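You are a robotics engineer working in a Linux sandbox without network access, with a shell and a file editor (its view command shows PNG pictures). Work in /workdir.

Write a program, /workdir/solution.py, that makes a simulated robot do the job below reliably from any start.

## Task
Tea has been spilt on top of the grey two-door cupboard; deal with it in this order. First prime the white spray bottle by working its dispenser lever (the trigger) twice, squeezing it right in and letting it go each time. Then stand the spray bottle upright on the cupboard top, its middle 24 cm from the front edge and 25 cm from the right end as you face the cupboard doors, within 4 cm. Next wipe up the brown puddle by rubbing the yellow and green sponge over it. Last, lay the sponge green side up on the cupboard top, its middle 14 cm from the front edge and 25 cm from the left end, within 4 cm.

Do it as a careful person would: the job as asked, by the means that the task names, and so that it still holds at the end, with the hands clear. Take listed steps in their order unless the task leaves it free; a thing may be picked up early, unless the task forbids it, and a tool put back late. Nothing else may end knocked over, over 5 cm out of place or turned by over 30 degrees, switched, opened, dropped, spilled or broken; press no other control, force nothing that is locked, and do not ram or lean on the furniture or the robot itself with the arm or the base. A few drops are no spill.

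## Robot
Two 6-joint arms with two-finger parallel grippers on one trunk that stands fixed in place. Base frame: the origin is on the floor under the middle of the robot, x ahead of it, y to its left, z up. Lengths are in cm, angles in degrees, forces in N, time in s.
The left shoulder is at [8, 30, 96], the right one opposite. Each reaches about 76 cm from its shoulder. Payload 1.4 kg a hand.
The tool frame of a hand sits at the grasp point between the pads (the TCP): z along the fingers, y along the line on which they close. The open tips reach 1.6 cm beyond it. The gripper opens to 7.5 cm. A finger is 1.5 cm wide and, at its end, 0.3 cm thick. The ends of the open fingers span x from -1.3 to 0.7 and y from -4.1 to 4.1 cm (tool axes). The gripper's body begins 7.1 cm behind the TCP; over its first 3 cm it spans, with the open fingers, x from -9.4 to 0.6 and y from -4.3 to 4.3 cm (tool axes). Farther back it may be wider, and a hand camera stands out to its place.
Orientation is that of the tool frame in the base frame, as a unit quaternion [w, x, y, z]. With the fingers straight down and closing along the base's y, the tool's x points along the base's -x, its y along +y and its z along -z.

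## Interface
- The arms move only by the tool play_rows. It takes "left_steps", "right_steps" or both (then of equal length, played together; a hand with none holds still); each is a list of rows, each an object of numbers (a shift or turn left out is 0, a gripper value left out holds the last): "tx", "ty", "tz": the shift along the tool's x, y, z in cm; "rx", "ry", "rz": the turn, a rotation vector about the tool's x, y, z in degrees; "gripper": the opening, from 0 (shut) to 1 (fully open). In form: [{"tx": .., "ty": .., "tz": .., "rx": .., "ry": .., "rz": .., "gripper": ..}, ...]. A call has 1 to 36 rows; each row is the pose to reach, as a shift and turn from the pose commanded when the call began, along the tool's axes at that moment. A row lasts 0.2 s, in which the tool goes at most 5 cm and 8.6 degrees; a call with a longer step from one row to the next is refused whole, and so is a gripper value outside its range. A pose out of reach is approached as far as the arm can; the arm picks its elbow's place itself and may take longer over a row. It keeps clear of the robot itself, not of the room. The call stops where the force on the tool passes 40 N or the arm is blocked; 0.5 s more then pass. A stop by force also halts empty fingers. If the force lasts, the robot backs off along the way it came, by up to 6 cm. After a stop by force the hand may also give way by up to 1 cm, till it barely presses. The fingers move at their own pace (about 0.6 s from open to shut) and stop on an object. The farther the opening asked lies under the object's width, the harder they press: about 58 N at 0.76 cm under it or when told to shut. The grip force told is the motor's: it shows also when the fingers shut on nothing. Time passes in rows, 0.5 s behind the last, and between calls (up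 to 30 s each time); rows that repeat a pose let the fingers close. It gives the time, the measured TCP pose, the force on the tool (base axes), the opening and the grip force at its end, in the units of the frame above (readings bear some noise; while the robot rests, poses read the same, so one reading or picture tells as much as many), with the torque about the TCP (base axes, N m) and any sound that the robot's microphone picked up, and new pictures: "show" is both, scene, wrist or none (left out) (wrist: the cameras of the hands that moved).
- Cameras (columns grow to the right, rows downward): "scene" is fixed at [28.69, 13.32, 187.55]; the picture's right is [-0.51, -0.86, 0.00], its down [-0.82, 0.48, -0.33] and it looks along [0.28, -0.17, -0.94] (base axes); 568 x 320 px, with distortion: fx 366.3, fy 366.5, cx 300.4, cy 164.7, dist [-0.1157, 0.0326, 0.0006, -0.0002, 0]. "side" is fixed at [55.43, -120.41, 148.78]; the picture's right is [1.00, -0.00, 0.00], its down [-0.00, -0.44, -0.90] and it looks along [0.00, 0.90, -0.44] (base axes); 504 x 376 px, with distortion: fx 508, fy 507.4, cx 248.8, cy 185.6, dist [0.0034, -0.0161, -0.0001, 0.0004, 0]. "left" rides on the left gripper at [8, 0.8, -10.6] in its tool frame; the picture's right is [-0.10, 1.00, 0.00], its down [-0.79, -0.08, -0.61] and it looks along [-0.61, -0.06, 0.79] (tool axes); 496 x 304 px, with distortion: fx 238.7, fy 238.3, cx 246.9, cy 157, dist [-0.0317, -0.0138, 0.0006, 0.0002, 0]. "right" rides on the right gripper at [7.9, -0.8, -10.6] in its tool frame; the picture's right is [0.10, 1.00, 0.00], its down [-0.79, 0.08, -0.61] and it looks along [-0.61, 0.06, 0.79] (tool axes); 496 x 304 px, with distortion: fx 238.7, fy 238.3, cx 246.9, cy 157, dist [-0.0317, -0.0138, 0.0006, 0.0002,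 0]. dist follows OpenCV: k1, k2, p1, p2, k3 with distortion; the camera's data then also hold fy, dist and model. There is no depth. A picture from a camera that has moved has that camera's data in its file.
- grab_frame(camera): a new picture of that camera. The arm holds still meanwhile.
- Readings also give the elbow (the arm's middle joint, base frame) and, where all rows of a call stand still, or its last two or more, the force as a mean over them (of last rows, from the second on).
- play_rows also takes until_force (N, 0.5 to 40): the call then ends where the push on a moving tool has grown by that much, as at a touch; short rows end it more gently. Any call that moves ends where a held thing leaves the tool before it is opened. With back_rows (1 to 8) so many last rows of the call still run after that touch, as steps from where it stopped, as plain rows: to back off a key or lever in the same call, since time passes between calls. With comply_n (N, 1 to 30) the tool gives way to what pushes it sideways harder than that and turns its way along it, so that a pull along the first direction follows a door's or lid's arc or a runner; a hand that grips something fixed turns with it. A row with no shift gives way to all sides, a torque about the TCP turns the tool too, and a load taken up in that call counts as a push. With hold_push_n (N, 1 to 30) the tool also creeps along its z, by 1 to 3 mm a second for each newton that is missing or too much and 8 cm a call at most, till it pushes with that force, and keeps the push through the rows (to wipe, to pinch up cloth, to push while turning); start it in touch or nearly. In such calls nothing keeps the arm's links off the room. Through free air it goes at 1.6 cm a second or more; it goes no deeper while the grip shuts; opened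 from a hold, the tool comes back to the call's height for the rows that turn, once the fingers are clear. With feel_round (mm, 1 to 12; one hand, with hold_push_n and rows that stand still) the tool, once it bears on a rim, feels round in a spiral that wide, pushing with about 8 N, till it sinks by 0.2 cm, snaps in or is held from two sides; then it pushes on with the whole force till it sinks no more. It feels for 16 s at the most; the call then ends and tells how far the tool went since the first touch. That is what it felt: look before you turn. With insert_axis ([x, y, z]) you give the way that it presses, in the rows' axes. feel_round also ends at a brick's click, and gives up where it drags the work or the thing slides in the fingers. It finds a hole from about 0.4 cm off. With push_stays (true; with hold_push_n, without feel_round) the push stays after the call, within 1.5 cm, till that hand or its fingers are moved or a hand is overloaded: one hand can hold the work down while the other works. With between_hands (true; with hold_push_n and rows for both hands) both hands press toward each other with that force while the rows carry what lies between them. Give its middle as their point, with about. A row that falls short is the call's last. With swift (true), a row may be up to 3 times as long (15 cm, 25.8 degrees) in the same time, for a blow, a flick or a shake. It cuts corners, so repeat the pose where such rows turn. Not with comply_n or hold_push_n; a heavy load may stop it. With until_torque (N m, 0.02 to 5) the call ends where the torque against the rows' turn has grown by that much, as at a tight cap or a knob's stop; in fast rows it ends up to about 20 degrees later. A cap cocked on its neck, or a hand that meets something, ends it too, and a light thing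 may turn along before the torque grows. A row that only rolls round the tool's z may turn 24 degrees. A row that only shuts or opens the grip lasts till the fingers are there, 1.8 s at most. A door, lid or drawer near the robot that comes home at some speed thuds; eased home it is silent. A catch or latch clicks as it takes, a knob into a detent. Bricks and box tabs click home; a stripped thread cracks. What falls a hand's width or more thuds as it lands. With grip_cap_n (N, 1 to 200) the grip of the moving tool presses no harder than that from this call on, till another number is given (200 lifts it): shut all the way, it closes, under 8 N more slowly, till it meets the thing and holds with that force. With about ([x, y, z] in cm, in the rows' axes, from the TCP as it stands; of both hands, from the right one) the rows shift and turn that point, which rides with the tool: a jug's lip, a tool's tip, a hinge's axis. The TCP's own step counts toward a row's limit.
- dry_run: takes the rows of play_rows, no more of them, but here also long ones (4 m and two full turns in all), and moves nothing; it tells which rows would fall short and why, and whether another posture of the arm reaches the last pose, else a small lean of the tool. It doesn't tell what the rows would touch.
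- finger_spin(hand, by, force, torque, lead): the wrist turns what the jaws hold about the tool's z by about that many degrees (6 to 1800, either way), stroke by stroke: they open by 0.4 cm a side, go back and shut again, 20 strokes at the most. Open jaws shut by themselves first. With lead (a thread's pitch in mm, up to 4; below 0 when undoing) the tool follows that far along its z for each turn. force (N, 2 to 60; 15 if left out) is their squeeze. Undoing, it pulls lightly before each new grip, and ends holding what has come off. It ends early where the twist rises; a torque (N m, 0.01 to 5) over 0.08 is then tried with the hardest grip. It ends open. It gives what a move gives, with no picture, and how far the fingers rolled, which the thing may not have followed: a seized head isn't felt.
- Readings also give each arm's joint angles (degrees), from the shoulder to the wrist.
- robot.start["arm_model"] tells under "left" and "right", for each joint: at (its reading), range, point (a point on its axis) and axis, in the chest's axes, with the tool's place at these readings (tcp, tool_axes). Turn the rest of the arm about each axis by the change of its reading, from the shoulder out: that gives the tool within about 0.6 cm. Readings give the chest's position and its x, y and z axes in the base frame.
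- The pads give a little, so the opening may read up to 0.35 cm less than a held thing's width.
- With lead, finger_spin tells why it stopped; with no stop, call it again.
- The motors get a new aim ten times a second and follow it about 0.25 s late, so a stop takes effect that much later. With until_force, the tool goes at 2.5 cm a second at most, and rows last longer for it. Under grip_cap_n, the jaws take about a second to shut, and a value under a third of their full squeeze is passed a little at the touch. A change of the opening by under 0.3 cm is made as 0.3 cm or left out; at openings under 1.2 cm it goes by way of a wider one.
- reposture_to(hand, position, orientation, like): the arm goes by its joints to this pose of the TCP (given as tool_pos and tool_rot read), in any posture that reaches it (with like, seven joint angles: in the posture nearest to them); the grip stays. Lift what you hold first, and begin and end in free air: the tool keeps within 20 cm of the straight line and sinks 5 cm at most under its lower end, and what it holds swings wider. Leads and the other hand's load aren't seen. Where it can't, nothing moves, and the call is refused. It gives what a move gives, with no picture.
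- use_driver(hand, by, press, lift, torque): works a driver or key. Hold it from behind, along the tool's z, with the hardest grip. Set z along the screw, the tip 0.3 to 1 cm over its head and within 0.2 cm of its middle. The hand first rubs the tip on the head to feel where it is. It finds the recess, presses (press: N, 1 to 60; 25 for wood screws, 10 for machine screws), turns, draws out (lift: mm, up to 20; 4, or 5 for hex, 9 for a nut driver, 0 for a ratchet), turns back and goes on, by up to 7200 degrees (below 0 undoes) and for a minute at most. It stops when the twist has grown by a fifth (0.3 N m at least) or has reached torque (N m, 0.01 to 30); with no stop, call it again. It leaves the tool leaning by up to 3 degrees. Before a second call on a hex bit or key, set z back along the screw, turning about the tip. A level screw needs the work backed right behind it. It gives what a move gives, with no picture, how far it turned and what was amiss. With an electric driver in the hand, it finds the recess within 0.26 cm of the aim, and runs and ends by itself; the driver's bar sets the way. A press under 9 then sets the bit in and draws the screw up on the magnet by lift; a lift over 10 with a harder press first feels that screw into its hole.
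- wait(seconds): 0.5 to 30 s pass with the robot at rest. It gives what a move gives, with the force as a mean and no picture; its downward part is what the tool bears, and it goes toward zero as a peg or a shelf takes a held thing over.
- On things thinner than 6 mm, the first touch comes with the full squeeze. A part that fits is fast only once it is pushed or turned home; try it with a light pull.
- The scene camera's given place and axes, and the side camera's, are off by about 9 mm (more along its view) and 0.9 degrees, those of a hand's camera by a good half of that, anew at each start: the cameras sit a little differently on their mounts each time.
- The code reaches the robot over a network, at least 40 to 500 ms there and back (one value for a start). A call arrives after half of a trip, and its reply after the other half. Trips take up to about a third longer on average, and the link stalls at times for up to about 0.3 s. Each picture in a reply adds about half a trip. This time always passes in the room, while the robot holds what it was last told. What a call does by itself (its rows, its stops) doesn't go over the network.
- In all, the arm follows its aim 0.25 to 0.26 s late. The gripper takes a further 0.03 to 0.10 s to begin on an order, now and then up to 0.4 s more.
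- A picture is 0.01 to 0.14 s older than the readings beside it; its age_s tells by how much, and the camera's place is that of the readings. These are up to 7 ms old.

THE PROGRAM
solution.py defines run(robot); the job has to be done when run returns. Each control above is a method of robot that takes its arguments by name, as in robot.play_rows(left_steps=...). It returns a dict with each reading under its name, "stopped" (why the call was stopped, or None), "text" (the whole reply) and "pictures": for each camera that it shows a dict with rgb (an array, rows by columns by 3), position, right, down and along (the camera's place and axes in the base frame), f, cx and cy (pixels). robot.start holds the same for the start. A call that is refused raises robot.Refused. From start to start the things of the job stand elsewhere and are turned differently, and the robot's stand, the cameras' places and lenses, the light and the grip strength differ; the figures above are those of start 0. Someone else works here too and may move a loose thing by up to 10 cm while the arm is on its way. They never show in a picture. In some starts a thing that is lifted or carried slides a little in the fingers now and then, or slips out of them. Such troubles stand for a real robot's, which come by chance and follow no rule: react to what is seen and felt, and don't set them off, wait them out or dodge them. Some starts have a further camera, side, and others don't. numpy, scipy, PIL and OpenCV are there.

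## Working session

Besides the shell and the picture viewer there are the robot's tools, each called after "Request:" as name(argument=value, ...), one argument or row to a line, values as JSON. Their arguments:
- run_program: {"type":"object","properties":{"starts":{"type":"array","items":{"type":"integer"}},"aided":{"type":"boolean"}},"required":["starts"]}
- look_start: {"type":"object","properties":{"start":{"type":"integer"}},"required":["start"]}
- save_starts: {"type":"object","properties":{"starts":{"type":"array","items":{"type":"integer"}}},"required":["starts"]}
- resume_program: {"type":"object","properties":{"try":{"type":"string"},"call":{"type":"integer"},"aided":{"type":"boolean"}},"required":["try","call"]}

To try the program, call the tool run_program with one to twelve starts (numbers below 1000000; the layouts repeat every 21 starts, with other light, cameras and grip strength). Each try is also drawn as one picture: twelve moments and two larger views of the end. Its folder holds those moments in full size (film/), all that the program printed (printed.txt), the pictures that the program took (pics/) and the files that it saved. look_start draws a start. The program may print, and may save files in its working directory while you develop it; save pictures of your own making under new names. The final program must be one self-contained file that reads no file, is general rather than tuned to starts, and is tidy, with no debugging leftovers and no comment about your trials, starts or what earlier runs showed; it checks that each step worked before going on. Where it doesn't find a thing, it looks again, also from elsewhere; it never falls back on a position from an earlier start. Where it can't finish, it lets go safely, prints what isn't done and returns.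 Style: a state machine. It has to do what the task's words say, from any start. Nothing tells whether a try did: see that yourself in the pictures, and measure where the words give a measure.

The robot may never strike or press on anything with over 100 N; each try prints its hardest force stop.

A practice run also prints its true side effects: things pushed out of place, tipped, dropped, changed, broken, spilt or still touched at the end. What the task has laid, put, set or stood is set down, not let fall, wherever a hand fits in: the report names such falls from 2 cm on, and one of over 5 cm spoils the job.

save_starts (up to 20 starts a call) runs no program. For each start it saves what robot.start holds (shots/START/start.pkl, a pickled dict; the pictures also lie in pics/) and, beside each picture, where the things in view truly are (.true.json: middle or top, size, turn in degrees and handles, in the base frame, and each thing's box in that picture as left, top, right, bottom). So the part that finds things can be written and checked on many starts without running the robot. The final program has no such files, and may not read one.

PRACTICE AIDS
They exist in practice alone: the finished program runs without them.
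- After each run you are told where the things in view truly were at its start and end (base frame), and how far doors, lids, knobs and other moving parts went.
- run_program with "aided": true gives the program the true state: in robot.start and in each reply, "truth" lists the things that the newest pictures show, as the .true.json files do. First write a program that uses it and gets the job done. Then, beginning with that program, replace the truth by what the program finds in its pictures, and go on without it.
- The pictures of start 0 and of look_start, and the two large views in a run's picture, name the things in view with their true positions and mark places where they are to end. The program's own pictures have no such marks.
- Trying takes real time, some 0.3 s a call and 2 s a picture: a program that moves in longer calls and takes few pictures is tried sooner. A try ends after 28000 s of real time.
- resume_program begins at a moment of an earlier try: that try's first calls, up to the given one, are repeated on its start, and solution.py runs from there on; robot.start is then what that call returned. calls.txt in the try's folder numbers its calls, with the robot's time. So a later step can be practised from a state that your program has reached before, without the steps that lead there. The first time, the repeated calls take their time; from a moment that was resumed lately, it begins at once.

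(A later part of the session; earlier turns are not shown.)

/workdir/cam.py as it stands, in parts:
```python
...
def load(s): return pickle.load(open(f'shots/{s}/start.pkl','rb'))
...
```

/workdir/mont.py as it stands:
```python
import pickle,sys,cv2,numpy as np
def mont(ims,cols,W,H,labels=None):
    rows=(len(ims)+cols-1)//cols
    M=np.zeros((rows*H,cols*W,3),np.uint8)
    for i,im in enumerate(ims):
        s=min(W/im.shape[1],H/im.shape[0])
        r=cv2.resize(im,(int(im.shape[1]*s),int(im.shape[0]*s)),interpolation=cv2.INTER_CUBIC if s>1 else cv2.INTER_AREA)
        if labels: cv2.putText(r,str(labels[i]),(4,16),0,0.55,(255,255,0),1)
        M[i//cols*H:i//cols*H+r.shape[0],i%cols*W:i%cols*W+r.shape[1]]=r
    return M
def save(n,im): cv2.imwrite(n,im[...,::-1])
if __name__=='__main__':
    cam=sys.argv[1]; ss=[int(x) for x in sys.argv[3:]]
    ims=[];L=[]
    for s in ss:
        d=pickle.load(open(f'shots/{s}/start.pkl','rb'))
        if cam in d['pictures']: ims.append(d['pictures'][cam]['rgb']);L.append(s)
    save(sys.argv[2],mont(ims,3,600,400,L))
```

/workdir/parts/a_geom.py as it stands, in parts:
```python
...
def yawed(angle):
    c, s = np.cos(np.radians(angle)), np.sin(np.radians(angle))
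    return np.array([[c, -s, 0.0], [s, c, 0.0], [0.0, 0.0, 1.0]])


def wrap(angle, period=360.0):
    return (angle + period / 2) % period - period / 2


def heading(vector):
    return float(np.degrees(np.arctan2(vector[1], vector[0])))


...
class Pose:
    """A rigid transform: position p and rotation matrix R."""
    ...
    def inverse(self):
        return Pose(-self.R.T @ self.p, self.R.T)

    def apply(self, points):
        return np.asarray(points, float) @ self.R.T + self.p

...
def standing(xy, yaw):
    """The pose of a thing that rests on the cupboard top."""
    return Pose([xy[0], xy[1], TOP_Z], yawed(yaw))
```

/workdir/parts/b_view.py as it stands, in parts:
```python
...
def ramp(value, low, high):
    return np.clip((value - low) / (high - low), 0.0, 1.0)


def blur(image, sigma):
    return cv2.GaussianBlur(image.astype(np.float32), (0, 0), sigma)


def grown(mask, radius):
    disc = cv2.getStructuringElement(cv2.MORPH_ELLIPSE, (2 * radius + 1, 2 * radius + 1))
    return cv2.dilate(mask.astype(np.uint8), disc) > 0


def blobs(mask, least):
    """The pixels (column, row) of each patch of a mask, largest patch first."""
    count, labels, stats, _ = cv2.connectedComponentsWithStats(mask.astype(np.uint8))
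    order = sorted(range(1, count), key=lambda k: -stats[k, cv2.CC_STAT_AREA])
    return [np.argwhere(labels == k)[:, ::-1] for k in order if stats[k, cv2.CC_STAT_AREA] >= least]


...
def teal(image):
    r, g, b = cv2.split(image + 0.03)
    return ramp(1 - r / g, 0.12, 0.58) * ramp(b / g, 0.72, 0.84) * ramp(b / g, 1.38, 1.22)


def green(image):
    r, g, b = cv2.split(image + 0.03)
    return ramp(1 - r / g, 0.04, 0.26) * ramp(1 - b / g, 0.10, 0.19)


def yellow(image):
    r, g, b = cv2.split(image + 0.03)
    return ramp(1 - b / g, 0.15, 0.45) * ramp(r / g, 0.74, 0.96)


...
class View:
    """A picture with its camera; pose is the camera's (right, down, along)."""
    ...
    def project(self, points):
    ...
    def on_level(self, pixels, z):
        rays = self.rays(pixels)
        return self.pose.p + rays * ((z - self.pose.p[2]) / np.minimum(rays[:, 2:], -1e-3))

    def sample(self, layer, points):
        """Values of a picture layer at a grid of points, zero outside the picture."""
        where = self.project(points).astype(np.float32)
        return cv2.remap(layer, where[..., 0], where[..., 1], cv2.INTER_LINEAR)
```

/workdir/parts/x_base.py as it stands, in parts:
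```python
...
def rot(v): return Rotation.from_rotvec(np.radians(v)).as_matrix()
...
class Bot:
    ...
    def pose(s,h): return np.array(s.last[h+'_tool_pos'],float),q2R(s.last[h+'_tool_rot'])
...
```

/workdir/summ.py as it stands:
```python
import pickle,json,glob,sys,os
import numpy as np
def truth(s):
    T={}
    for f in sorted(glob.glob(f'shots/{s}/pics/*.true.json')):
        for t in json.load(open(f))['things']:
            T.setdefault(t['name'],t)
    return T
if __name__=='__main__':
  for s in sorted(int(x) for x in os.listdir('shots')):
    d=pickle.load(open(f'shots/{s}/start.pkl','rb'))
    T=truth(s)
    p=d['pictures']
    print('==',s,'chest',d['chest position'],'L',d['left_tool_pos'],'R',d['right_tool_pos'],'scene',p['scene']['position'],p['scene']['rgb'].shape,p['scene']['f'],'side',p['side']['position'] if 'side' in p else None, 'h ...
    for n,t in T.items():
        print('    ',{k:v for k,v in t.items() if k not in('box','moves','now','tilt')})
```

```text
 right t 6.5 p [ 41.21 -36.02 107.84] err [ 0.21 -0.02 -0.16] rerr [-0.24  0.49 -0.41] F [1.2, 2.7, 0.1] w 7.5 0.1 q [-17.5, -33.2, 0.0, 149.8, -26.1, 72.8, -0.4] None
 left t 8.9 p [38.31 15.16 99.68] err [-0.02  0.13 -0.32] rerr [ 0.22  0.42 -0.11] F [-1.3, 4.5, -0.1] w 7.5 0.1 q [46.8, -9.1, 0.0, 157.6, -57.9, 143.8, 0.2] None
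 left t 9.9 p [41.07 15.57 99.62] err [-0.23  0.18 -0.38] rerr [0.3  0.34 0.13] F [-3.3, 1.5, -0.1] w 7.5 0.1 q [41.6, -4.5, 0.0, 154.2, -59.1, 138.8, 0.0] None
 left t 11.2 p [ 47.97  16.34 100.16] err [-0.28  0.09  0.16] rerr [ 0.03 -0.49  0.13] F [-4.4, 1.8, 0.6] w 7.5 0.0 q [31.7, 5.9, 0.0, 143.0, -59.6, 128.9, -0.3] None
 left t 12.8 p [38.6  14.91 99.81] err [ 0.27 -0.12 -0.19] rerr [ 0.07  0.25 -0.11] F [3.3, -2.5, -0.5] w 7.5 0.0 q [46.7, -8.3, 0.0, 156.9, -58.1, 143.7, 0.2] None
 left t 14.9 p [ 40.94  35.94 107.74] err [-0.06 -0.06 -0.26] rerr [ 0.49 -0.24  0.32] F [-1.3, -1.5, -0.2] w 7.5 0.1 q [-17.6, -33.9, 0.0, 151.2, -27.5, 72.7, -0.4] None
 right t 18.5 p [ 57.16   0.19 100.35] err [-0.11 -0.04  0.35] rerr [ 0.31 -0.38 -0.52] F [-10.1, -3.0, 0.6] w 7.5 0.1 q [14.4, 53.3, 0.0, 67.2, -32.0, 8.0, 1.0] None
 right t 19.4 p [ 56.66   3.07 100.52] err [-0.25 -0.13  0.52] rerr [ 0.31 -0.38  0.16] F [-7.7, -3.5, 0.4] w 7.5 0.0 q [17.4, 54.6, 0.0, 64.5, -30.6, 10.3, 1.0] None
 right t 20.8 p [ 55.95  10.04 100.58] err [-0.1  -0.11  0.58] rerr [ 0.43 -0.38  0.17] F [-11.3, -5.9, -0.6] w 7.5 0.1 q [24.3, 59.9, 0.0, 54.2, -25.4, 17.2, 0.8] None
 right t 22.3 p [57.64  0.28 99.39] err [ 0.37  0.05 -0.61] rerr [-0.04  0.69 -0.35] F [10.4, 2.9, -0.7] w 7.5 0.1 q [14.4, 55.6, 0.0, 64.6, -30.3, 7.7, 0.8] None
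 right t 25.7 p [ 41.11 -35.9  108.46] err [0.11 0.1  0.46] rerr [-0.24 -0.49  0.73] F [4.8, 0.1, 2.4] w 7.5 0.0 q [-18.3, -33.7, 0.0, 149.6, -26.4, 71.0, -0.1] None
 right t 28.2 p [ 53.95 -15.1  100.67] err [-0.15 -0.3   0.37] rerr [-0.18 -0.69 -0.01] F [-9.0, -3.8, -5.1] w 7.5 0.1 q [17.4, 29.1, 0.0, 66.3, 49.0, 90.7, 0.5] None
 right t 29.7 p [ 57.22 -14.77  92.13] err [0.12 0.03 0.83] rerr [-0.09 -0.79 -0.23] F [-4.0, -0.6, 1.8] w 7.5 0.0 q [16.7, 37.1, 0.0, 73.1, 34.1, 90.5, 0.1] None
 right t 30.8 p [ 57.28 -14.76  87.52] err [0.18 0.04 0.72] rerr [-0.09 -0.79 -0.23] F [-0.7, 0.7, 3.6] w 7.5 0.0 q [16.7, 39.4, 0.0, 80.0, 24.9, 90.5, 0.1] None

start 17: the program ran to its end; ended at 26 s after 19 calls; force stops 0; side effects: sponge was laid on the spill, not wiped over it; picture: runs/003_start17/film.png
truly, at the start (base frame, cm): spray bottle trigger middle [64.6, 9.8, 102.5], turned to -0.0 degrees (shut 0.0, open 20.0); spray bottle middle [60.9, 9.1, 93.5], turned -170.0 degrees; supply cupboard top top [74.8, -5.0, 80.0], turned -90.0 degrees; sponge middle [63.1, -25.9, 81.6]
truly, at the end (base frame, cm): spray bottle trigger middle [64.6, 9.8, 102.5], turned to -0.0 degrees (shut 0.0, open 20.0); spray bottle middle [60.9, 9.1, 93.5], turned -170.0 degrees; supply cupboard top top [74.8, -5.0, 80.0], turned -90.0 degrees; sponge middle [63.1, -25.9, 81.6]; mug middle [83.0, -38.0, 84.7], turned 180.0 degrees; right supply cupboard door middle [53.7, -24.9, 44.1], turned to 0.0 degrees (shut 0.0, open 108.0)
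truly, parts that move: spray bottle trigger turns from 0 (shut) to 20 (open) degrees: -0 at the start, -0 to -0 on the way, -0 at the end; right supply cupboard door turns from 0 (shut) to 108 (open) degrees: 0 at the start, 0 to 0 on the way, 0 at the end
 left t 3.2 p [ 41.17  35.91 107.75] err [ 0.17 -0.09 -0.25] rerr [0.08 0.97 0.24] F [0.6, -1.2, -0.2] w 7.5 0.1 q [-17.5, -33.4, 0.0, 149.7, -25.3, 72.7, -0.4] None
 right t 6.8 p [ 41.12 -36.03 108.03] err [ 0.12 -0.03  0.03] rerr [ 0.08  0.49 -0.08] F [3.7, 0.2, 1.5] w 7.5 0.0 q [-18.0, -33.5, 0.0, 149.5, -25.4, 72.1, 0.0] None
 right t 11.1 p [ 44.     6.02 100.29] err [-0.16 -0.13  0.29] rerr [ 0.67 -0.19  0.06] F [-3.2, -5.9, 0.8] w 7.5 0.0 q [56.8, 23.2, 0.0, 119.2, -52.9, 136.7, 0.3] None
 right t 12.3 p [ 46.82   6.57 100.34] err [-0.29 -0.1   0.34] rerr [ 0.59 -0.19 -0.18] F [-5.3, -5.7, 1.0] w 7.5 0.0 q [54.1, 26.8, 0.0, 113.4, -50.7, 134.3, 0.2] None
 right t 13.9 p [ 53.72   7.8  100.5 ] err [-0.29 -0.08  0.5 ] rerr [ 0.52 -0.36 -0.26] F [-5.5, -5.2, 0.3] w 7.5 0.0 q [48.1, 36.3, 0.0, 97.4, -44.3, 128.4, 0.0] None
 right t 15.7 p [44.33  6.51 99.55] err [ 0.17  0.36 -0.45] rerr [-0.45  0.53  0.14] F [4.7, 6.3, -1.8] w 7.5 0.0 q [56.8, 24.7, 0.0, 117.6, -51.4, 136.6, 0.3] None
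 right t 19.4 p [ 40.8  -36.16 107.56] err [-0.2  -0.16 -0.44] rerr [ 0.    0.16 -0.  ] F [-2.6, 2.8, -1.6] w 7.5 0.0 q [-18.7, -33.9, 0.0, 151.1, -26.9, 71.4, -0.1] None
 right t 22.0 p [ 60.07 -26.12 100.73] err [-0.03 -0.22  0.43] rerr [ 0.27 -0.52  0.06] F [-8.9, -1.1, -3.7] w 7.5 0.1 q [4.1, 41.9, 0.0, 45.3, 57.3, 89.8, -0.1] None
 right t 23.8 p [ 63.15 -25.81  92.24] err [0.05 0.09 0.94] rerr [ 0.24 -0.66  0.17] F [-6.0, -0.9, -0.2] w 7.5 0.0 q [4.1, 48.1, 0.0, 54.0, 42.2, 89.8, 0.0] None
 right t 25.2 p [ 63.32 -25.97  87.72] err [ 0.22 -0.07  0.92] rerr [ 0.17 -0.78  0.02] F [7.3, 1.0, 1.7] w 7.5 0.0 q [3.9, 49.2, 0.0, 62.3, 32.7, 89.8, 0.0] None

start 18: the program ran to its end; ended at 35 s after 27 calls; force stops 0; side effects: sponge was laid on the spill, not wiped over it; picture: runs/003_start18/film.png
truly, at the start (base frame, cm): spray bottle trigger middle [60.4, 9.9, 102.5], turned to -0.0 degrees (shut 0.0, open 20.0); spray bottle middle [60.1, 13.6, 93.5], turned 95.0 degrees; supply cupboard top top [74.8, 0.0, 80.0], turned -90.0 degrees; sponge middle [61.6, -21.6, 81.6]; mug middle [83.0, -33.0, 84.7], turned 180.0 degrees
truly, at the end (base frame, cm): spray bottle trigger middle [60.4, 9.9, 102.5], turned to -0.0 degrees (shut 0.0, open 20.0); spray bottle middle [60.1, 13.6, 93.5], turned 95.0 degrees; supply cupboard top top [74.8, 0.0, 80.0], turned -90.0 degrees; sponge middle [61.6, -21.6, 81.6]; mug middle [83.0, -33.0, 84.7], turned 180.0 degrees; right supply cupboard door middle [53.7, -19.9, 44.1], turned to 0.0 degrees (shut 0.0, open 108.0)
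truly, parts that move: spray bottle trigger turns from 0 (shut) to 20 (open) degrees: -0 at the start, -0 to -0 on the way, -0 at the end; right supply cupboard door turns from 0 (shut) to 108 (open) degrees: 0 at the start, 0 to 0 on the way, 0 at the end
 left t 3.2 p [ 41.04  36.04 108.  ] err [0.04 0.04 0.  ] rerr [0.24 0.49 0.41] F [0.4, 0.2, -0.4] w 7.5 0.0 q [-17.8, -33.8, 0.0, 149.8, -25.6, 72.6, -0.4] None
 right t 6.8 p [ 41.06 -36.03 108.06] err [ 0.06 -0.03  0.06] rerr [-0.08  0.32 -0.08] F [3.2, -1.7, 3.0] w 7.5 0.0 q [-18.1, -33.6, 0.0, 149.8, -25.8, 71.9, -0.2] None
 left t 9.8 p [42.89 12.31 99.67] err [-0.27  0.19 -0.33] rerr [ 0.14  0.57 -0.14] F [-2.2, 2.6, 0.5] w 7.5 0.0 q [43.2, 2.0, 0.0, 147.4, -58.5, 138.1, 0.5] None
 left t 10.7 p [ 45.82  12.37 100.08] err [-0.33 -0.01  0.08] rerr [-0.32 -0.1   0.02] F [-5.0, 2.5, 1.2] w 7.5 0.1 q [39.3, 6.1, 0.0, 142.6, -58.8, 134.4, 0.3] None
 left t 12.2 p [ 52.74  13.01 100.26] err [-0.39  0.02  0.26] rerr [-0.14 -0.41  0.02] F [-4.8, 2.2, 0.2] w 7.5 0.1 q [31.4, 15.9, 0.0, 130.1, -56.5, 126.5, -0.1] None
 left t 14.0 p [43.36 11.89 99.79] err [ 0.2  -0.23 -0.21] rerr [-0.02  0.49 -0.13] F [3.7, -3.0, -2.0] w 7.5 0.1 q [43.2, 3.0, 0.0, 146.1, -58.4, 138.0, 0.5] None
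 left t 16.4 p [ 40.88  35.98 107.8 ] err [-0.12 -0.02 -0.2 ] rerr [ 0.65 -0.16  0.32] F [-2.1, -1.0, -3.4] w 7.5 0.1 q [-17.7, -34.2, 0.0, 151.0, -26.8, 72.6, -0.6] None
 right t 20.8 p [ 43.27  12.01 100.27] err [ 0.11 -0.11  0.27] rerr [ 0.51 -0.46  0.19] F [-2.6, -7.5, 0.7] w 7.5 0.1 q [62.9, 33.9, 0.0, 102.3, -47.1, 147.7, -0.3] None
 right t 21.6 p [ 46.08  12.18 100.3 ] err [-0.07 -0.2   0.3 ] rerr [ 0.33 -0.23 -0.14] F [-4.9, -8.5, -0.1] w 7.5 0.1 q [60.0, 36.7, 0.0, 97.0, -44.2, 145.2, -0.1] None
 right t 23.2 p [ 53.1   12.76 100.55] err [-0.03 -0.23  0.55] rerr [ 0.1  -0.4  -0.22] F [-4.9, -6.8, 0.4] w 7.5 0.1 q [53.6, 45.3, 0.0, 81.4, -37.3, 138.8, -0.4] None
 right t 24.9 p [43.21 12.23 99.43] err [ 0.05  0.11 -0.57] rerr [-0.83  0.45  0.35] F [0.7, 1.8, 0.0] w 7.5 0.1 q [63.1, 34.8, 0.0, 101.6, -45.4, 147.7, 0.0] None
 right t 29.1 p [ 40.83 -36.   107.73] err [-0.17  0.   -0.27] rerr [-0.73  0.16 -0.41] F [-1.4, 1.3, -0.9] w 7.5 0.0 q [-17.8, -34.3, 0.0, 150.9, -26.4, 72.7, -0.8] None
 right t 31.8 p [ 58.56 -21.7  100.73] err [-0.04 -0.1   0.43] rerr [ 0.1  -0.37  0.33] F [-9.0, -1.8, -4.6] w 7.5 0.1 q [8.9, 38.5, 0.0, 50.9, 55.2, 89.9, 0.0] None
 right t 33.5 p [ 61.71 -21.43  92.14] err [0.11 0.17 0.84] rerr [ 0.26 -0.61  0.26] F [-5.8, -0.9, 0.0] w 7.5 0.0 q [8.7, 45.0, 0.0, 59.7, 39.6, 89.8, 0.0] None
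 right t 34.8 p [ 61.82 -21.36  87.81] err [0.22 0.24 1.01] rerr [ 0.27 -0.72  0.26] F [2.8, 0.0, 3.3] w 7.5 0.0 q [8.7, 46.4, 0.0, 67.2, 30.5, 89.9, 0.0] None
```

```bash
cd /workdir
cat > t5.py <<'E'
exec(open('parts/a_geom.py').read()+open('parts/b_view.py').read())
import pickle,glob
from mont import *
np.set_printoptions(precision=2,suppress=True,linewidth=200)
def q2R(q): return Rotation.from_quat([*q[1:],q[0]]).as_matrix()
ims=[];ims2=[]
for n,f in enumerate(sorted(glob.glob('runs/003*/log.pkl'))):
    L=pickle.load(open(f,'rb'))
    for e in L:
        if e['tag']=='cal' and n<2:
            h=e['cam'];v=View(e['pic']);T=Pose(e['read'][h+'_tool_pos'],q2R(e['read'][h+'_tool_rot']))
            im=cv2.resize(np.clip(v.image[100:200,140:360],0,1.5)**.6*190,None,fx=3.6,fy=3.6,interpolation=cv2.INTER_CUBIC).clip(0,255).astype(np.uint8)
            for s in(-1,1):
                for P in [(.7,3.75,1.6),(-.4,3.75,1.6),(.7,4.05,1.6),(0,3.75,0),(.7,3.75,0),(-1.3,3.75,.6)]:
                    q=(v.project(T.apply(np.array(P)*[1,s,1]))-[140,100]+.5)*3.6; cv2.circle(im,tuple(q.astype(int)),2,(255,0,0),-1)
            ims.append(im)
        if e['tag'] in('sponge4','sponge18') and n<4: ims2.append(np.clip(View(e['pic']).image*140,0,255).astype(np.uint8))
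save('v/a.png',np.vstack([mont(ims,2,792,360),mont(ims2,4,396,243)]))
E
python3 t5.py
```

```text
(no output)
```

View /workdir/v/a.png

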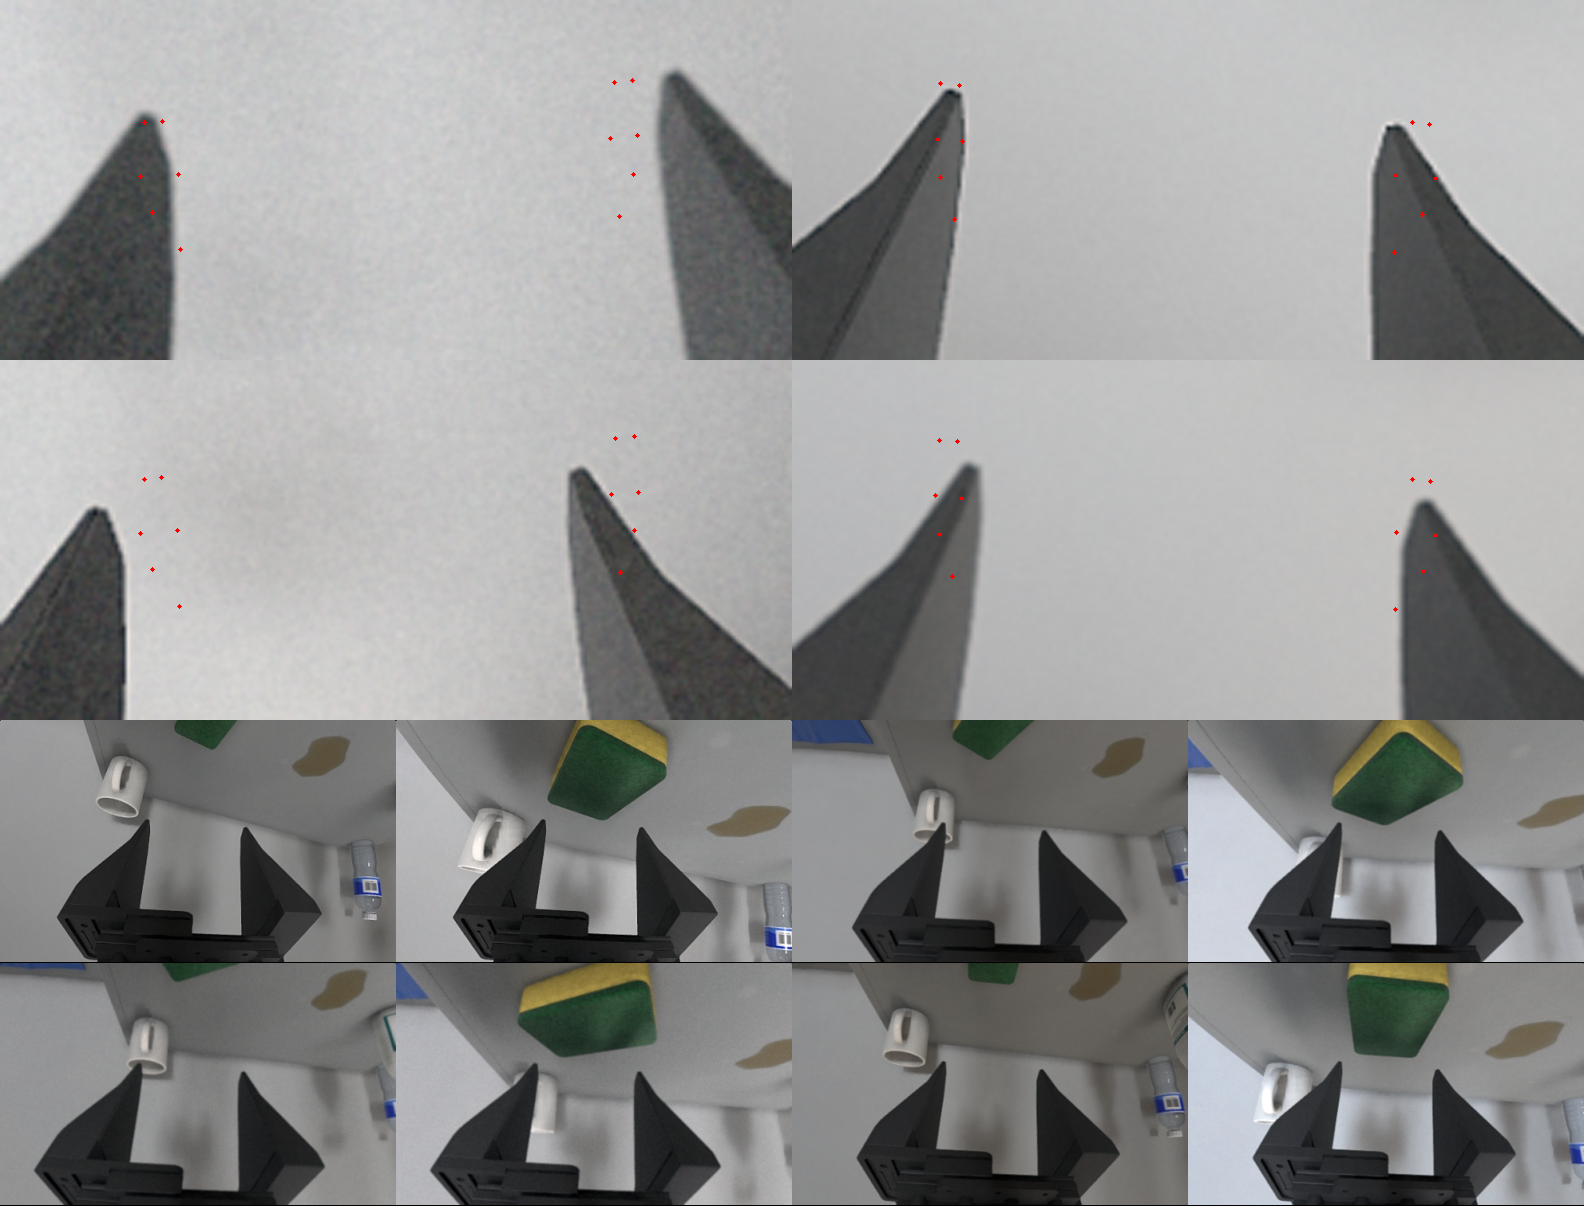

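```bash
cd /workdir && cat > parts/c_models.py <<'E'
# ---------------------------------------------------------------- shapes of the things

def ring(a, b, z):
    angles = np.arange(20) * np.pi / 10
    return np.column_stack([a * np.cos(angles), b * np.sin(angles), np.full(20, z)])


def drum(radius, bottom, top):
    return np.vstack([ring(radius, radius, bottom), ring(radius, radius, top)])


def slab(outline, half_width):
    return np.array([(x, y, z) for x, z in outline for y in (-half_width, half_width)])


def block(xs, ys, zs):
    return np.array(list(itertools.product(xs, ys, zs)), float)


def rounded_block(half_x, half_y, bottom, top, radius=0.6):
    corners = block((radius - half_x, half_x - radius), (radius - half_y, half_y - radius), (0,))
    return np.vstack([drum(radius, bottom, top) + corner for corner in corners])


@dataclass
class Part:
    """A convex piece of a thing with its share of each of the thing's two colours."""
    points: np.ndarray
    colour: tuple
    storey: tuple

    def nearness(self, eye):
        flat = self.points[:, :2]
        aside = np.maximum(np.maximum(flat.min(axis=0) - eye[:2], eye[:2] - flat.max(axis=0)), 0)
        return -max(self.storey[0] - eye[2], eye[2] - self.storey[1], 0), -np.hypot(*aside)


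# The bottle's frame: origin in the middle of its foot, x towards the nozzle.
BOTTLE_HEAD = [
    Part(drum(1.44, 17.8, 20.7), (0, 0.5), (17.8, 20.5)),
    Part(drum(1.54, 20.7, 22.4), (1, 0), (20.5, 22.5)),
    Part(drum(1.01, 22.4, 23.56), (1, 0), (22.5, 23.5)),
    Part(slab([(3.4, 24.22), (3.93, 24.47), (4.6, 22), (4.18, 22)], 0.58), (1, 0), (22, 23.5)),
    Part(slab([(4.04, 20), (4.36, 20), (4.6, 22), (4.18, 22)], 0.58), (1, 0), (19.9, 22)),
    Part(slab([(-3.5, 23.56), (1.2, 23.56), (4.41, 24.57), (4.41, 27), (-2.6, 26.8)], 1.16),
         (0, 1), (23.5, 27)),
    Part(slab([(-3.6, 23.56), (-1.7, 23.56), (-3.3, 22.6), (-3.8, 22.9)], 1.16),
         (0, 1), (22.5, 23.5)),
    Part(block((4.41, 5.86), (-0.58, 0.58), (25.05, 26.47)), (1, 0), (23.5, 27)),
]
BOTTLE = BOTTLE_HEAD + [
    Part(np.vstack([ring(5.3, 2.8, 10.5), ring(1.44, 1.44, 17.8)]), (0, 0.7), (10.5, 17.8)),
    Part(np.vstack([ring(5.3, 2.8, 0), ring(5.3, 2.8, 10.5)]), (0, 0.35), (0, 10.5)),
    Part(block((-4.3, 4.3), (2.3, 2.9), (1, 9)), (0.6, 0.1), (0, 10.5)),
    Part(block((-4.3, 4.3), (-2.9, -2.3), (1, 9)), (0.2, 0.2), (0, 10.5)),
]
COLLAR = np.array([0.0, 0.0, 21.9])
NOZZLE = np.array([5.1, 0.0, 25.8])

# The sponge's frame: origin in the middle of its underside, x along its length.
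SPONGE_LENGTH, SPONGE_WIDTH, SPONGE_HEIGHT = 9.0, 6.0, 3.2
SPONGE = [
    Part(rounded_block(4.5, 3.0, 0.0, 2.4), (0, 1), (0.0, 2.4)),
    Part(rounded_block(4.5, 3.0, 2.4, 3.15), (1, 0), (2.4, 3.2)),
]


@dataclass
class Match:
    """A fitted pose, how much of the picture it explains, and how closely (1 is perfect)."""
    pose: Pose
    gain: float
    quality: float


class Matcher:
    """Fits the pose of a known shape to colour layers of a picture by drawing and comparing."""

    def __init__(self, view, parts, layers, fineness=4):
        self.view, self.parts, self.fineness = view, parts, fineness
        self.layers = np.dstack(layers)
        self.points = np.vstack([part.points for part in parts])
        self.cuts = np.cumsum([len(part.points) for part in parts])[:-1]
        self.pivot = (self.points.min(axis=0) + self.points.max(axis=0)) / 2

    def window(self, pose, margin):
        pixels = self.view.project(pose.apply(self.points))
        low = np.clip(pixels.min(axis=0) - margin, 0, self.view.size - 2).astype(int)
        high = np.clip(pixels.max(axis=0) + margin, low + 2, self.view.size).astype(int)
        return slice(low[1], high[1]), slice(low[0], high[0])

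    def seen(self, window):
        return self.layers[window] * self.view.clear[window][..., None]

    def drawn(self, pose, window):
        rows, columns, depth = self.layers[window].shape
        corner = (window[1].start, window[0].start)
        pixels = (self.view.project(pose.apply(self.points)) - corner + 0.5) * self.fineness - 0.5
        outlines = np.split((pixels * 16).astype(np.int32), self.cuts)
        eye = pose.inverse().apply(self.view.pose.p)
        canvas = np.zeros((rows * self.fineness, columns * self.fineness, depth), np.uint8)
        for part, outline in sorted(zip(self.parts, outlines), key=lambda e: e[0].nearness(eye)):
            cv2.fillConvexPoly(canvas, cv2.convexHull(outline),
                               [255 * share for share in part.colour], shift=4)
        small = cv2.resize(canvas, (columns, rows), interpolation=cv2.INTER_AREA)
        return small.reshape(rows, columns, depth) * self.view.clear[window][..., None] / 255

    def rate(self, pose, sigma=1.0):
        window = self.window(pose, 3 * sigma + 2)
        seen, drawn = blur(self.seen(window), sigma), blur(self.drawn(pose, window), sigma)
        both, own = 2 * float((seen * drawn).sum()), float((drawn * drawn).sum())
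        return Match(pose, both - own, both / (own + float((seen * seen).sum()) + 1e-6))

    def fit(self, guess, spread, sigmas, rounds=3):
        """Gauss-Newton from a guess; spread is the doubt in x, y, z and the turns about them."""
        middle = guess.apply(self.pivot)

        def posed(change):
            R = rot(change[3:]) @ guess.R
            return Pose(middle + change[:3] - R @ self.pivot, R)

        spread = np.array(spread, float)
        free = np.flatnonzero(spread)
        pixel = np.linalg.norm(middle - self.view.pose.p) / self.view.focal[0]
        steps = 0.8 * pixel * np.array([1, 1, 1, 15, 15, 15])
        change = np.zeros(6)
        for sigma in np.repeat(sigmas, rounds):
            window = self.window(posed(change), 3 * sigma + 3)
            misfit = blur(self.drawn(posed(change), window) - self.seen(window), sigma).ravel()
            slopes = np.array([
                blur(self.drawn(posed(change + step), window)
                     - self.drawn(posed(change - step), window), sigma).ravel() / (2 * step.sum())
                for step in np.diag(steps)[free]])
            pull = (0.3 + 0.02 * float(misfit @ misfit)) / spread[free] ** 2
            move = np.linalg.solve(slopes @ slopes.T + np.diag(pull),
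                                   slopes @ misfit + pull * change[free])
            change[free] -= move / max(1.0, np.abs(move / steps[free]).max() / (3 * sigma))
        return self.rate(posed(change))


def best(matches, count=1):
    return sorted(matches, key=lambda match: -match.gain)[:count]


E
cat > parts/d_find.py <<'E'
# ---------------------------------------------------------------- finding things

class Plan:
    """A grid of points on a level surface; rows run along x and columns along y."""

    def __init__(self, low, high, z=TOP_Z, cell=0.25):
        self.cell = cell
        self.xs, self.ys = np.arange(low[0], high[0], cell), np.arange(low[1], high[1], cell)
        x, y = np.meshgrid(self.xs, self.ys, indexing="ij")
        self.points = np.dstack([x, y, np.full_like(x, z)])

    def places(self, blob):
        return self.points[blob[:, 1], blob[:, 0]]


class Top:
    """The cupboard top, given by its corners: front right, front left, back left, back right."""

    def __init__(self, corners):
        own = np.float32([[0, 0], [0, TOP_LENGTH], [TOP_DEPTH, TOP_LENGTH], [TOP_DEPTH, 0]])
        self.corners = np.array(corners, float)
        self.warp = cv2.getPerspectiveTransform(own, np.float32(corners))

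    def place(self, from_front, from_right):
        x, y, w = self.warp @ [from_front, from_right, 1.0]
        return np.array([x / w, y / w, TOP_Z])

    def inset(self, point):
        """How far a point lies inside the nearest edge."""
        a, b, w = np.linalg.solve(self.warp, [point[0], point[1], 1.0])
        return min(a / w, TOP_DEPTH - a / w, b / w, TOP_LENGTH - b / w)

    def plan(self, z=TOP_Z):
        return Plan(self.corners.min(axis=0) - 4, self.corners.max(axis=0) + 4, z)


def edge_maps(view, plan, axis):
    """Evidence of steps and of thin dark lines that run across an axis of a plan."""
    light = np.log(view.sample(view.image, plan.points) + 0.08)
    known = ~grown(view.sample(view.clear, plan.points) < 0.99, 8)
    if axis == 1:
        light, known = light.transpose(1, 0, 2), known.T
    light = cv2.GaussianBlur(light, (0, 0), sigmaX=5.0, sigmaY=0.9)
    before, after = np.roll(light, 3, axis=0), np.roll(light, -3, axis=0)
    step = np.sqrt(((np.roll(light, 1, axis=0) - np.roll(light, -1, axis=0)) ** 2).mean(axis=2))
    step = np.maximum(step - 0.5 * (np.roll(step, 4, axis=0) + np.roll(step, -4, axis=0)), 0)
    line = np.maximum(np.minimum(before, after).mean(axis=2) - light.mean(axis=2), 0)
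    plain = ramp(np.abs(light[..., 1]), 0.45, 0.25) * ramp(np.ptp(light, axis=2), 0.16, 0.08)
    return step / (step + 0.03) * known, line / (line + 0.03) * known, plain


def opposite_edges(near, far, across, along, span, width, doubt):
    """The two best lines about a width apart, each as (offset at the span's middle, slope)."""
    columns = np.flatnonzero((along > span[0]) & (along < span[1]))[::3]
    slopes = np.arange(-0.1, 0.101, 0.005)
    cell = across[1] - across[0]
    lean = np.round(slopes[:, None] * (along[columns] - np.mean(span)) / cell).astype(int)
    rows = np.clip(np.arange(len(across))[:, None, None] + lean, 0, len(across) - 1)
    first, second = near[rows, columns].mean(axis=2), far[rows, columns].mean(axis=2)
    splay = 0.02 * ((slopes[:, None] - slopes) / 0.015) ** 2
    choices = []
    for apart in range(int((width - 3 * doubt) / cell), int((width + 3 * doubt) / cell) + 1):
        score = first[:-apart, :, None] + second[apart:, None, :] - splay
        i, a, b = np.unravel_index(np.argmax(score), score.shape)
        choices.append((score[i, a, b] - 0.02 * ((apart * cell - width) / doubt) ** 2,
                        (across[i], slopes[a]), (across[i + apart], slopes[b])))
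    score, *lines = max(choices)
    return score, [(offset - slope * np.mean(span), slope) for offset, slope in lines]


def find_top(view):
    """The cupboard top as a fixed camera sees it; its front edge is the gap behind the doors."""
    plan = Plan((30, -75), (115, 75))
    step, line, plain = edge_maps(view, plan, 0)
    front = (line + 0.5 * np.roll(step, 8, axis=0)) * np.roll(plain, -5, axis=0)
    back = step * np.roll(plain, 5, axis=0)
    step, _, plain = edge_maps(view, plan, 1)
    right, left = step * np.roll(plain, -5, axis=0), step * np.roll(plain, 5, axis=0)
    slant = abs(view.pose.p[1]) / (view.pose.p[2] - TOP_Z)
    span = (-30.0, 30.0)
    for _ in range(2):
        long_score, sides = opposite_edges(front, back, plan.xs, plan.ys, span,
                                           TOP_DEPTH, 0.6 + 0.4 * slant)
        end_score, ends = opposite_edges(right, left, plan.ys, plan.xs, (sides[0][0], sides[1][0]),
                                         TOP_LENGTH, 1.0 + 1.3 * slant)
        middle = (sides[0][0] + sides[1][0]) / 2
        span = tuple(offset + slope * middle for offset, slope in ends)
    if min(long_score, end_score) < 0.3:
        return None
    top = Top([np.linalg.solve([[1, -sides[i][1]], [-ends[j][1], 1]], [sides[i][0], ends[j][0]])
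                for i, j in ((0, 0), (0, 1), (1, 1), (1, 0))])
    top.score = (long_score, end_score)
    return top


ON_THE_TOP = (3, 3, 0, 0, 0, 30)


def find_bottle(view, top):
    """The standing spray bottle in a picture of the whole cupboard top."""
    colour = teal(view.image)
    matcher = Matcher(view, BOTTLE, [colour, ramp(view.image.min(axis=2), 1.05, 1.6)], 3)
    guesses = []
    for blob in blobs(blur(colour, 0.7) > 0.35, 4)[:14]:
        for feature in (COLLAR, NOZZLE):
            spot = view.on_level(blob.mean(axis=0), TOP_Z + feature[2])[0]
            if top.inset(spot) > -6:
                guesses += [standing(spot - yawed(yaw) @ feature, yaw) for yaw in range(0, 360, 20)]
    rough = best([matcher.rate(guess, 1.5) for guess in guesses], 14)
    fits = [matcher.fit(match.pose, ON_THE_TOP, (1.5, 0.8)) for match in rough]
    head = Matcher(view, BOTTLE_HEAD, [colour], 3)
    for match in fits:
        match.gain += 2 * head.rate(match.pose).gain
    return next((match for match in best(fits) if match.quality > 0.0), None)


def find_sponge(view, top):
    """The sponge, green side up, in a picture of the whole cupboard top."""
    colour = green(view.image)
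    matcher = Matcher(view, SPONGE, [colour, yellow(view.image) * grown(colour > 0.5, 12)])
    plan = top.plan(TOP_Z + SPONGE_HEIGHT)
    fits = [matcher.fit(standing(plan.places(blob).mean(axis=0), yaw), ON_THE_TOP, (2.5, 1.0))
            for blob in blobs(blur(view.sample(colour, plan.points), 1.5) > 0.5, 120)[:2]
            for yaw in range(0, 180, 45)]
    return next((match for match in best(fits) if match.quality > 0.0), None)


def bottle_at_hand(view, expected, upright=None):
    """The bottle's pose in a hand camera's picture, from its teal collar, trigger and nozzle."""
    colour = teal(blur(view.image, 0.5))
    matcher = Matcher(view, BOTTLE_HEAD, [colour])
    upright = expected.R if upright is None else upright
    thick = cv2.distanceTransform((blur(colour * view.clear, 1.2) > 0.5).astype(np.uint8), cv2.DIST_L2, 5)
    guesses = [expected]
    for blob in blobs(thick > 0, 60)[:3]:
        depths = thick[blob[:, 1], blob[:, 0]]
        ray = view.rays(blob[depths > 0.8 * depths.max()].mean(axis=0))[0]
        spot = view.pose.p + ray * view.focal[0] * 1.35 / depths.max()
        if abs(spot[2] - TOP_Z - COLLAR[2]) < 7:
            turned = [upright @ yawed(yaw) for yaw in range(0, 360, 15)]
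            guesses += [Pose(spot - R @ COLLAR, R) for R in turned]
    rough = best([matcher.rate(guess, 3.0) for guess in guesses], 6)
    closer = [matcher.fit(match.pose, (3, 3, 3, 3, 3, 10), (4.0, 2.0), 2) for match in rough]
    for match in closer:
        match.gain *= 1 - 0.0005 * abs(wrap(match.pose.yaw - expected.yaw))
    found = best(closer)[0].pose
    R = upright @ yawed(wrap(found.yaw - heading(upright[:, 0])))
    match = matcher.fit(Pose(found.apply(COLLAR) - R @ COLLAR, R), (3, 3, 3, 4, 4, 10), (2.0, 1.0))
    return match


def sponge_at_hand(view, expected):
    """The sponge's pose in a hand camera's picture."""
    image = blur(view.image, 0.8)
    colour = green(image)
    matcher = Matcher(view, SPONGE, [colour, ramp(yellow(image), 0.3, 0.9)], 2)
    guesses = [expected]
    for blob in blobs(blur(colour * view.clear, 2.0) > 0.5, 400)[:1]:
        face = view.on_level(blob[::7], TOP_Z + SPONGE_HEIGHT)[:, :2]
        middle = cv2.minAreaRect(face.astype(np.float32))[0]
        guesses += [standing(middle, expected.yaw + yaw) for yaw in range(-90, 90, 15)]
    rough = best([matcher.rate(guess, 4.0) for guess in guesses], 3)
    closer = [matcher.fit(match.pose, (3, 3, 1, 2, 2, 20), (8.0, 4.0), 2) for match in rough]
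    found = best(closer)[0].pose
    return matcher.fit(Pose(found.p, yawed(found.yaw)), (3, 3, 2, 5, 5, 15), (4.0, 2.0, 1.2))


FINGERTIPS = np.array([[0.7, -3.9, 1.6], [0.7, 3.9, 1.6]])


def find_fingers(view, tool):
    """From the open fingers against a light ground: the camera's shift on its mount, in tool
    axes, and the mask of the pixels that the fingers leave clear."""
    light = blur(view.image.mean(axis=2), 0.8)
    expected = view.project(tool.apply(FINGERTIPS))
    hidden = np.zeros(light.shape, bool)
    tips = []
    for column, row in expected.astype(int):
        patch = light[row - 35:row + 55, column - 45:column + 45]
        level = np.percentile(patch, (4, 70)).mean()
        fingers = [blob for blob in blobs(patch < level, 150) if blob[:, 1].max() == len(patch) - 1]
        if not fingers or fingers[0][:, 1].min() == 0:
            return None
        end = fingers[0][fingers[0][:, 1] <= fingers[0][:, 1].min() + 2]
        tips.append(end.mean(axis=0) + (column - 45, row - 35 - 1.5))
        for blob in blobs(light < level, 2000):
            if blob[:, 1].max() == len(light) - 1:
                hidden[blob[:, 1], blob[:, 0]] = True
    hidden[:int(min(tip[1] for tip in tips)) - 2] = False
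    rays = view.rays(tips) @ tool.R
    across = [np.eye(3) - np.outer(ray, ray) / (ray @ ray) for ray in rays]
    eye = np.linalg.solve(sum(across), sum(a @ tip for a, tip in zip(across, FINGERTIPS)))
    shift = eye - tool.inverse().apply(view.pose.p)
    miss = np.linalg.norm(across[0] @ (FINGERTIPS[0] - eye))
    if np.linalg.norm(shift) > 2.5 or miss > 0.25:
        return None
    return shift, (~grown(hidden, 2)).astype(np.float32)


E
cat > lib.py <<'E'
import pickle,glob,time,sys,os
exec(''.join(open(f).read() for f in sorted(glob.glob('/workdir/parts/[a-w]_*.py'))))
from mont import *
from summ import truth
np.set_printoptions(precision=2,suppress=True,linewidth=200)
def q2R(q): return Rotation.from_quat([*q[1:],q[0]]).as_matrix()
def load(s): return pickle.load(open(f'shots/{s}/start.pkl','rb'))
def true_bottle(t):
    y=t['yaw']+180; return standing(np.array(t['centre'])-yawed(y)[:,0]*.25,y)
def true_sponge(t):
    c=np.array(t['corners'])[:,:2];a,b=c[1]-c[0],c[2]-c[1]
    return standing(t['centre'],heading(a if a@a>b@b else b))
E
cat > ts.py <<'E'
from lib import *
ims=[]
for s in [int(x) for x in sys.argv[1:]]:
    d=load(s);T=truth(s);c=np.array(T['supply cupboard top']['top']);v=View(d['pictures']['scene'])
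    t0=time.time();top=find_top(v)
    if top is None: print(s,'NO TOP');continue
    b=find_bottle(v,top);sp=find_sponge(v,top)
    def rel(p): a=np.linalg.solve(top.warp,[p[0],p[1],1]); return a[:2]/a[2]-[20,40]+c[:2]
    B=true_bottle(T['spray bottle']);S=true_sponge(T['sponge'])
    print(s,np.array(getattr(top,'score',0)),'off',(top.place(20,40)-c)[:2],'B',rel(b.pose.p)-B.p[:2],round(wrap(b.pose.yaw-B.yaw)),round(b.quality,2),'S',rel(sp.pose.p)-S.p[:2],round(wrap(sp.pose.yaw-S.yaw,180)),round(sp.quality,2),round(time.time()-t0,1))
E
python3 ts.py $(seq 0 19)
```

```text
Traceback (most recent call last):
  File "/workdir/ts.py", line 10, in <module>
    print(s,np.array(getattr(top,'score',0)),'off',(top.place(20,40)-c)[:2],'B',rel(b.pose.p)-B.p[:2],round(wrap(b.pose.yaw-B.yaw)),round(b.quality,2),'S',rel(sp.pose.p)-S.p[:2],round(wrap(sp.pose.yaw-S.yaw,180)),round(sp.quality,2),round(time.time()-t0,1))
                                                                                    ^^^^^^
AttributeError: 'NoneType' object has no attribute 'pose'
```

```bash
cd /workdir && python3 -c "
from lib import *
d=load(0);v=View(d['pictures']['scene']);top=find_top(v);print(top.corners,top.score)
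print(v.image[130,280],v.image[50,200],[len(b) for b in blobs(blur(teal(v.image),.7)>.35,4)])
for s in range(20):
    v=View(load(s)['pictures']['scene']); print(np.median(v.sample(v.image,Plan((60,-25),(85,25)).points).reshape(-1,3),0),end='')
"
```

```text
[[ 52.3  -74.91]
 [ 50.7    5.35]
 [ 91.4    5.15]
 [ 92.6  -75.11]] (np.float64(0.9470124775350248), np.float64(0.7539527233192781))
[0.91 0.92 0.92] [1.17 1.18 1.17] [46, 45]
[0.89 0.89 0.89][0.86 0.85 0.84][0.89 0.91 0.91][0.88 0.88 0.89][0.89 0.91 0.92][0.81 0.82 0.82][0.76 0.75 0.73][0.71 0.72 0.72][0.81 0.83 0.84][0.75 0.77 0.78][0.93 0.93 0.94][0.81 0.82 0.82][0.76 0.73 0.68][0.92 0.94 0.95][0.85 0.84 0.83][0.78 0.78 0.77][0.79 0.78 0.76][0.76 0.78 0.78][0.93 0.94 0.94][1.01 1.01 1.01]
```

```bash
cd /workdir && python3 - <<'E'
import re
def sub(f,a,b):
    s=open(f).read(); assert a in s,a; open(f,'w').write(s.replace(a,b))
sub('parts/d_find.py',"""    known = ~grown(view.sample(view.clear, plan.points) < 0.99, 8)
""","""    unseen = view.sample(view.clear, plan.points) < 0.99
    known = ~grown(np.pad(unseen[1:-1, 1:-1], 1, constant_values=True), 8)
""")
sub('parts/b_view.py',"""        return cv2.remap(layer, where[..., 0], where[..., 1], cv2.INTER_LINEAR)
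""","""        return cv2.remap(layer, where[..., 0], where[..., 1], cv2.INTER_LINEAR)

    def balance_on(self, points):
        \"\"\"Makes the prevailing colour at a grid of points the picture's grey.\"\"\"
        colours = self.sample(blur(self.image, 1.5), points)[self.sample(self.clear, points) > 0.99]
        if len(colours) > 50:
            self.image = self.image / np.median(colours, axis=0)
""")
sub('ts.py',"t0=time.time();","t0=time.time();v.balance_on(Plan((55,-35),(90,35),cell=1).points);")
open('sub.py','w').write('''def sub(f,a,b,n=1):
    s=open(f).read(); assert s.count(a)>=1,('MISSING',a); assert n==0 or s.count(a)==n,('MANY',a); open(f,'w').write(s.replace(a,b))
''')
E
python3 ts.py $(seq 0 19)
```

```text
0 [1.42 0.71] off [ 1.45 -0.92] B [0.07 0.07] 0 0.94 S [-0.02 -0.06] 0 0.99 0.5
1 [1.64 0.99] off [-0.4   1.88] B [-0.3  -0.09] 5 0.72 S [ 0.08 -0.27] 0 0.99 0.5
2 [1.47 1.38] off [-0.42  2.12] B [ 0.06 -0.43] -2 0.89 S [0.64 0.15] 14 0.82 0.4
3 [1.46 0.86] off [-0.58 -2.75] B [0.39 3.31] -1 0.91 S [0.16 3.45] 1 0.99 0.4
4 [1.58 1.15] off [-0.82 -1.87] B [-0.12  1.  ] 1 0.61 S [-0.02  0.14] 0 1.0 0.5
5 [1.55 1.52] off [-1.45  2.05] B [ 0.29 -0.39] -2 0.93 S [ 0.15 -0.01] 1 1.0 0.5
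6 [1.69 1.1 ] off [-0.42 -2.32] B [-0.36  0.51] 1 0.78 S [-0.02  0.23] 1 0.99 0.5
7 [1.45 1.18] off [-0.65 -0.2 ] B [-0.11  0.28] 9 0.83 S [0.14 0.21] -1 0.99 0.5
8 [1.19 1.46] off [1.07 0.18] B [-0.05  0.33] 1 0.77 S [-0.03  0.14] 0 0.99 0.4
9 [1.49 1.34] off [-2.05  0.82] B [ 0.34 -0.08] -1 0.94 S [ 0.07 -0.08] 0 0.99 0.5
10 [1.36 1.13] off [0.7  2.45] B [-0.01 -0.5 ] -1 0.93 S [ 0.02 -0.11] 0 0.99 0.4
11 [1.69 1.45] off [1.2  0.68] B [-0.35 -0.07] -2 0.68 S [ 0.01 -0.23] 1 0.98 0.5
12 [1.76 1.19] off [1.7  0.55] B [-0.39  1.09] 0 0.67 S [0.02 0.24] -2 1.0 0.5
13 [1.51 1.58] off [-0.3   3.62] B [-0.46  0.11] -4 0.64 S [ 0.07 -0.28] -1 1.0 0.5
14 [1.42 0.99] off [-3.02 -2.12] B [0.47 0.52] -2 0.7 S [0.21 0.01] 0 0.99 0.4
15 [1.18 1.21] off [2.2 1. ] B [0.01 0.33] 0 0.72 S [ 0.24 -0.18] -1 1.0 0.5
16 [1.53 1.48] off [-0.4   1.07] B [ 0.19 -0.28] -1 0.89 S [ 0.11 -0.31] -1 0.99 0.5
17 [1.66 1.49] off [0.05 1.25] B [-0.12  0.23] -2 0.73 S [ 0.1 -0.2] 0 0.99 0.5
18 [1.65 1.22] off [0.7 0.7] B [ 0.02 -0.21] -1 0.95 S [ 0.13 -0.1 ] 0 1.0 0.4
19 [1.52 1.3 ] off [-1.4  -0.92] B [0.32 0.24] 0 0.91 S [0.1  0.01] -2 0.99 0.4
```

Request:
save_starts(
  starts=[21,22,23,24,25,26,27,28,29,30,31,32,33,34,35,36,37,38,39,40],
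)

```text
shots/21: start.pkl, pics/000_scene.true.json, pics/000_right.true.json, pics/000_left.true.json, pics/000_side.true.json
shots/22: start.pkl, pics/000_scene.true.json, pics/000_right.true.json, pics/000_left.true.json, pics/000_side.true.json
shots/23: start.pkl, pics/000_scene.true.json, pics/000_right.true.json, pics/000_left.true.json, pics/000_side.true.json
shots/24: start.pkl, pics/000_scene.true.json, pics/000_right.true.json, pics/000_left.true.json, pics/000_side.true.json
shots/25: start.pkl, pics/000_scene.true.json, pics/000_right.true.json, pics/000_left.true.json, pics/000_side.true.json
shots/26: start.pkl, pics/000_scene.true.json, pics/000_right.true.json, pics/000_left.true.json, pics/000_side.true.json
shots/27: start.pkl, pics/000_scene.true.json, pics/000_right.true.json, pics/000_left.true.json, pics/000_side.true.json
shots/28: start.pkl, pics/000_scene.true.json, pics/000_right.true.json, pics/000_left.true.json, pics/000_side.true.json
shots/29: start.pkl, pics/000_scene.true.json, pics/000_right.true.json, pics/000_left.true.json, pics/000_side.true.json
shots/30: start.pkl, pics/000_scene.true.json, pics/000_right.true.json, pics/000_left.true.json, pics/000_side.true.json
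shots/31: start.pkl, pics/000_scene.true.json, pics/000_right.true.json, pics/000_left.true.json, pics/000_side.true.json
shots/32: start.pkl, pics/000_scene.true.json, pics/000_right.true.json, pics/000_left.true.json, pics/000_side.true.json
shots/33: start.pkl, pics/000_scene.true.json, pics/000_right.true.json, pics/000_left.true.json, pics/000_side.true.json
shots/34: start.pkl, pics/000_scene.true.json, pics/000_right.true.json, pics/000_left.true.json, pics/000_side.true.json
shots/35: start.pkl, pics/000_scene.true.json, pics/000_right.true.json, pics/000_left.true.json, pics/000_side.true.json
shots/36: start.pkl, pics/000_scene.true.json, pics/000_right.true.json, pics/000_left.true.json, pics/000_side.true.json
shots/37: start.pkl, pics/000_scene.true.json, pics/000_right.true.json, pics/000_left.true.json, pics/000_side.true.json
shots/38: start.pkl, pics/000_scene.true.json, pics/000_right.true.json, pics/000_left.true.json, pics/000_side.true.json
shots/39: start.pkl, pics/000_scene.true.json, pics/000_right.true.json, pics/000_left.true.json, pics/000_side.true.json
shots/40: start.pkl, pics/000_scene.true.json, pics/000_right.true.json, pics/000_left.true.json, pics/000_side.true.json
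```

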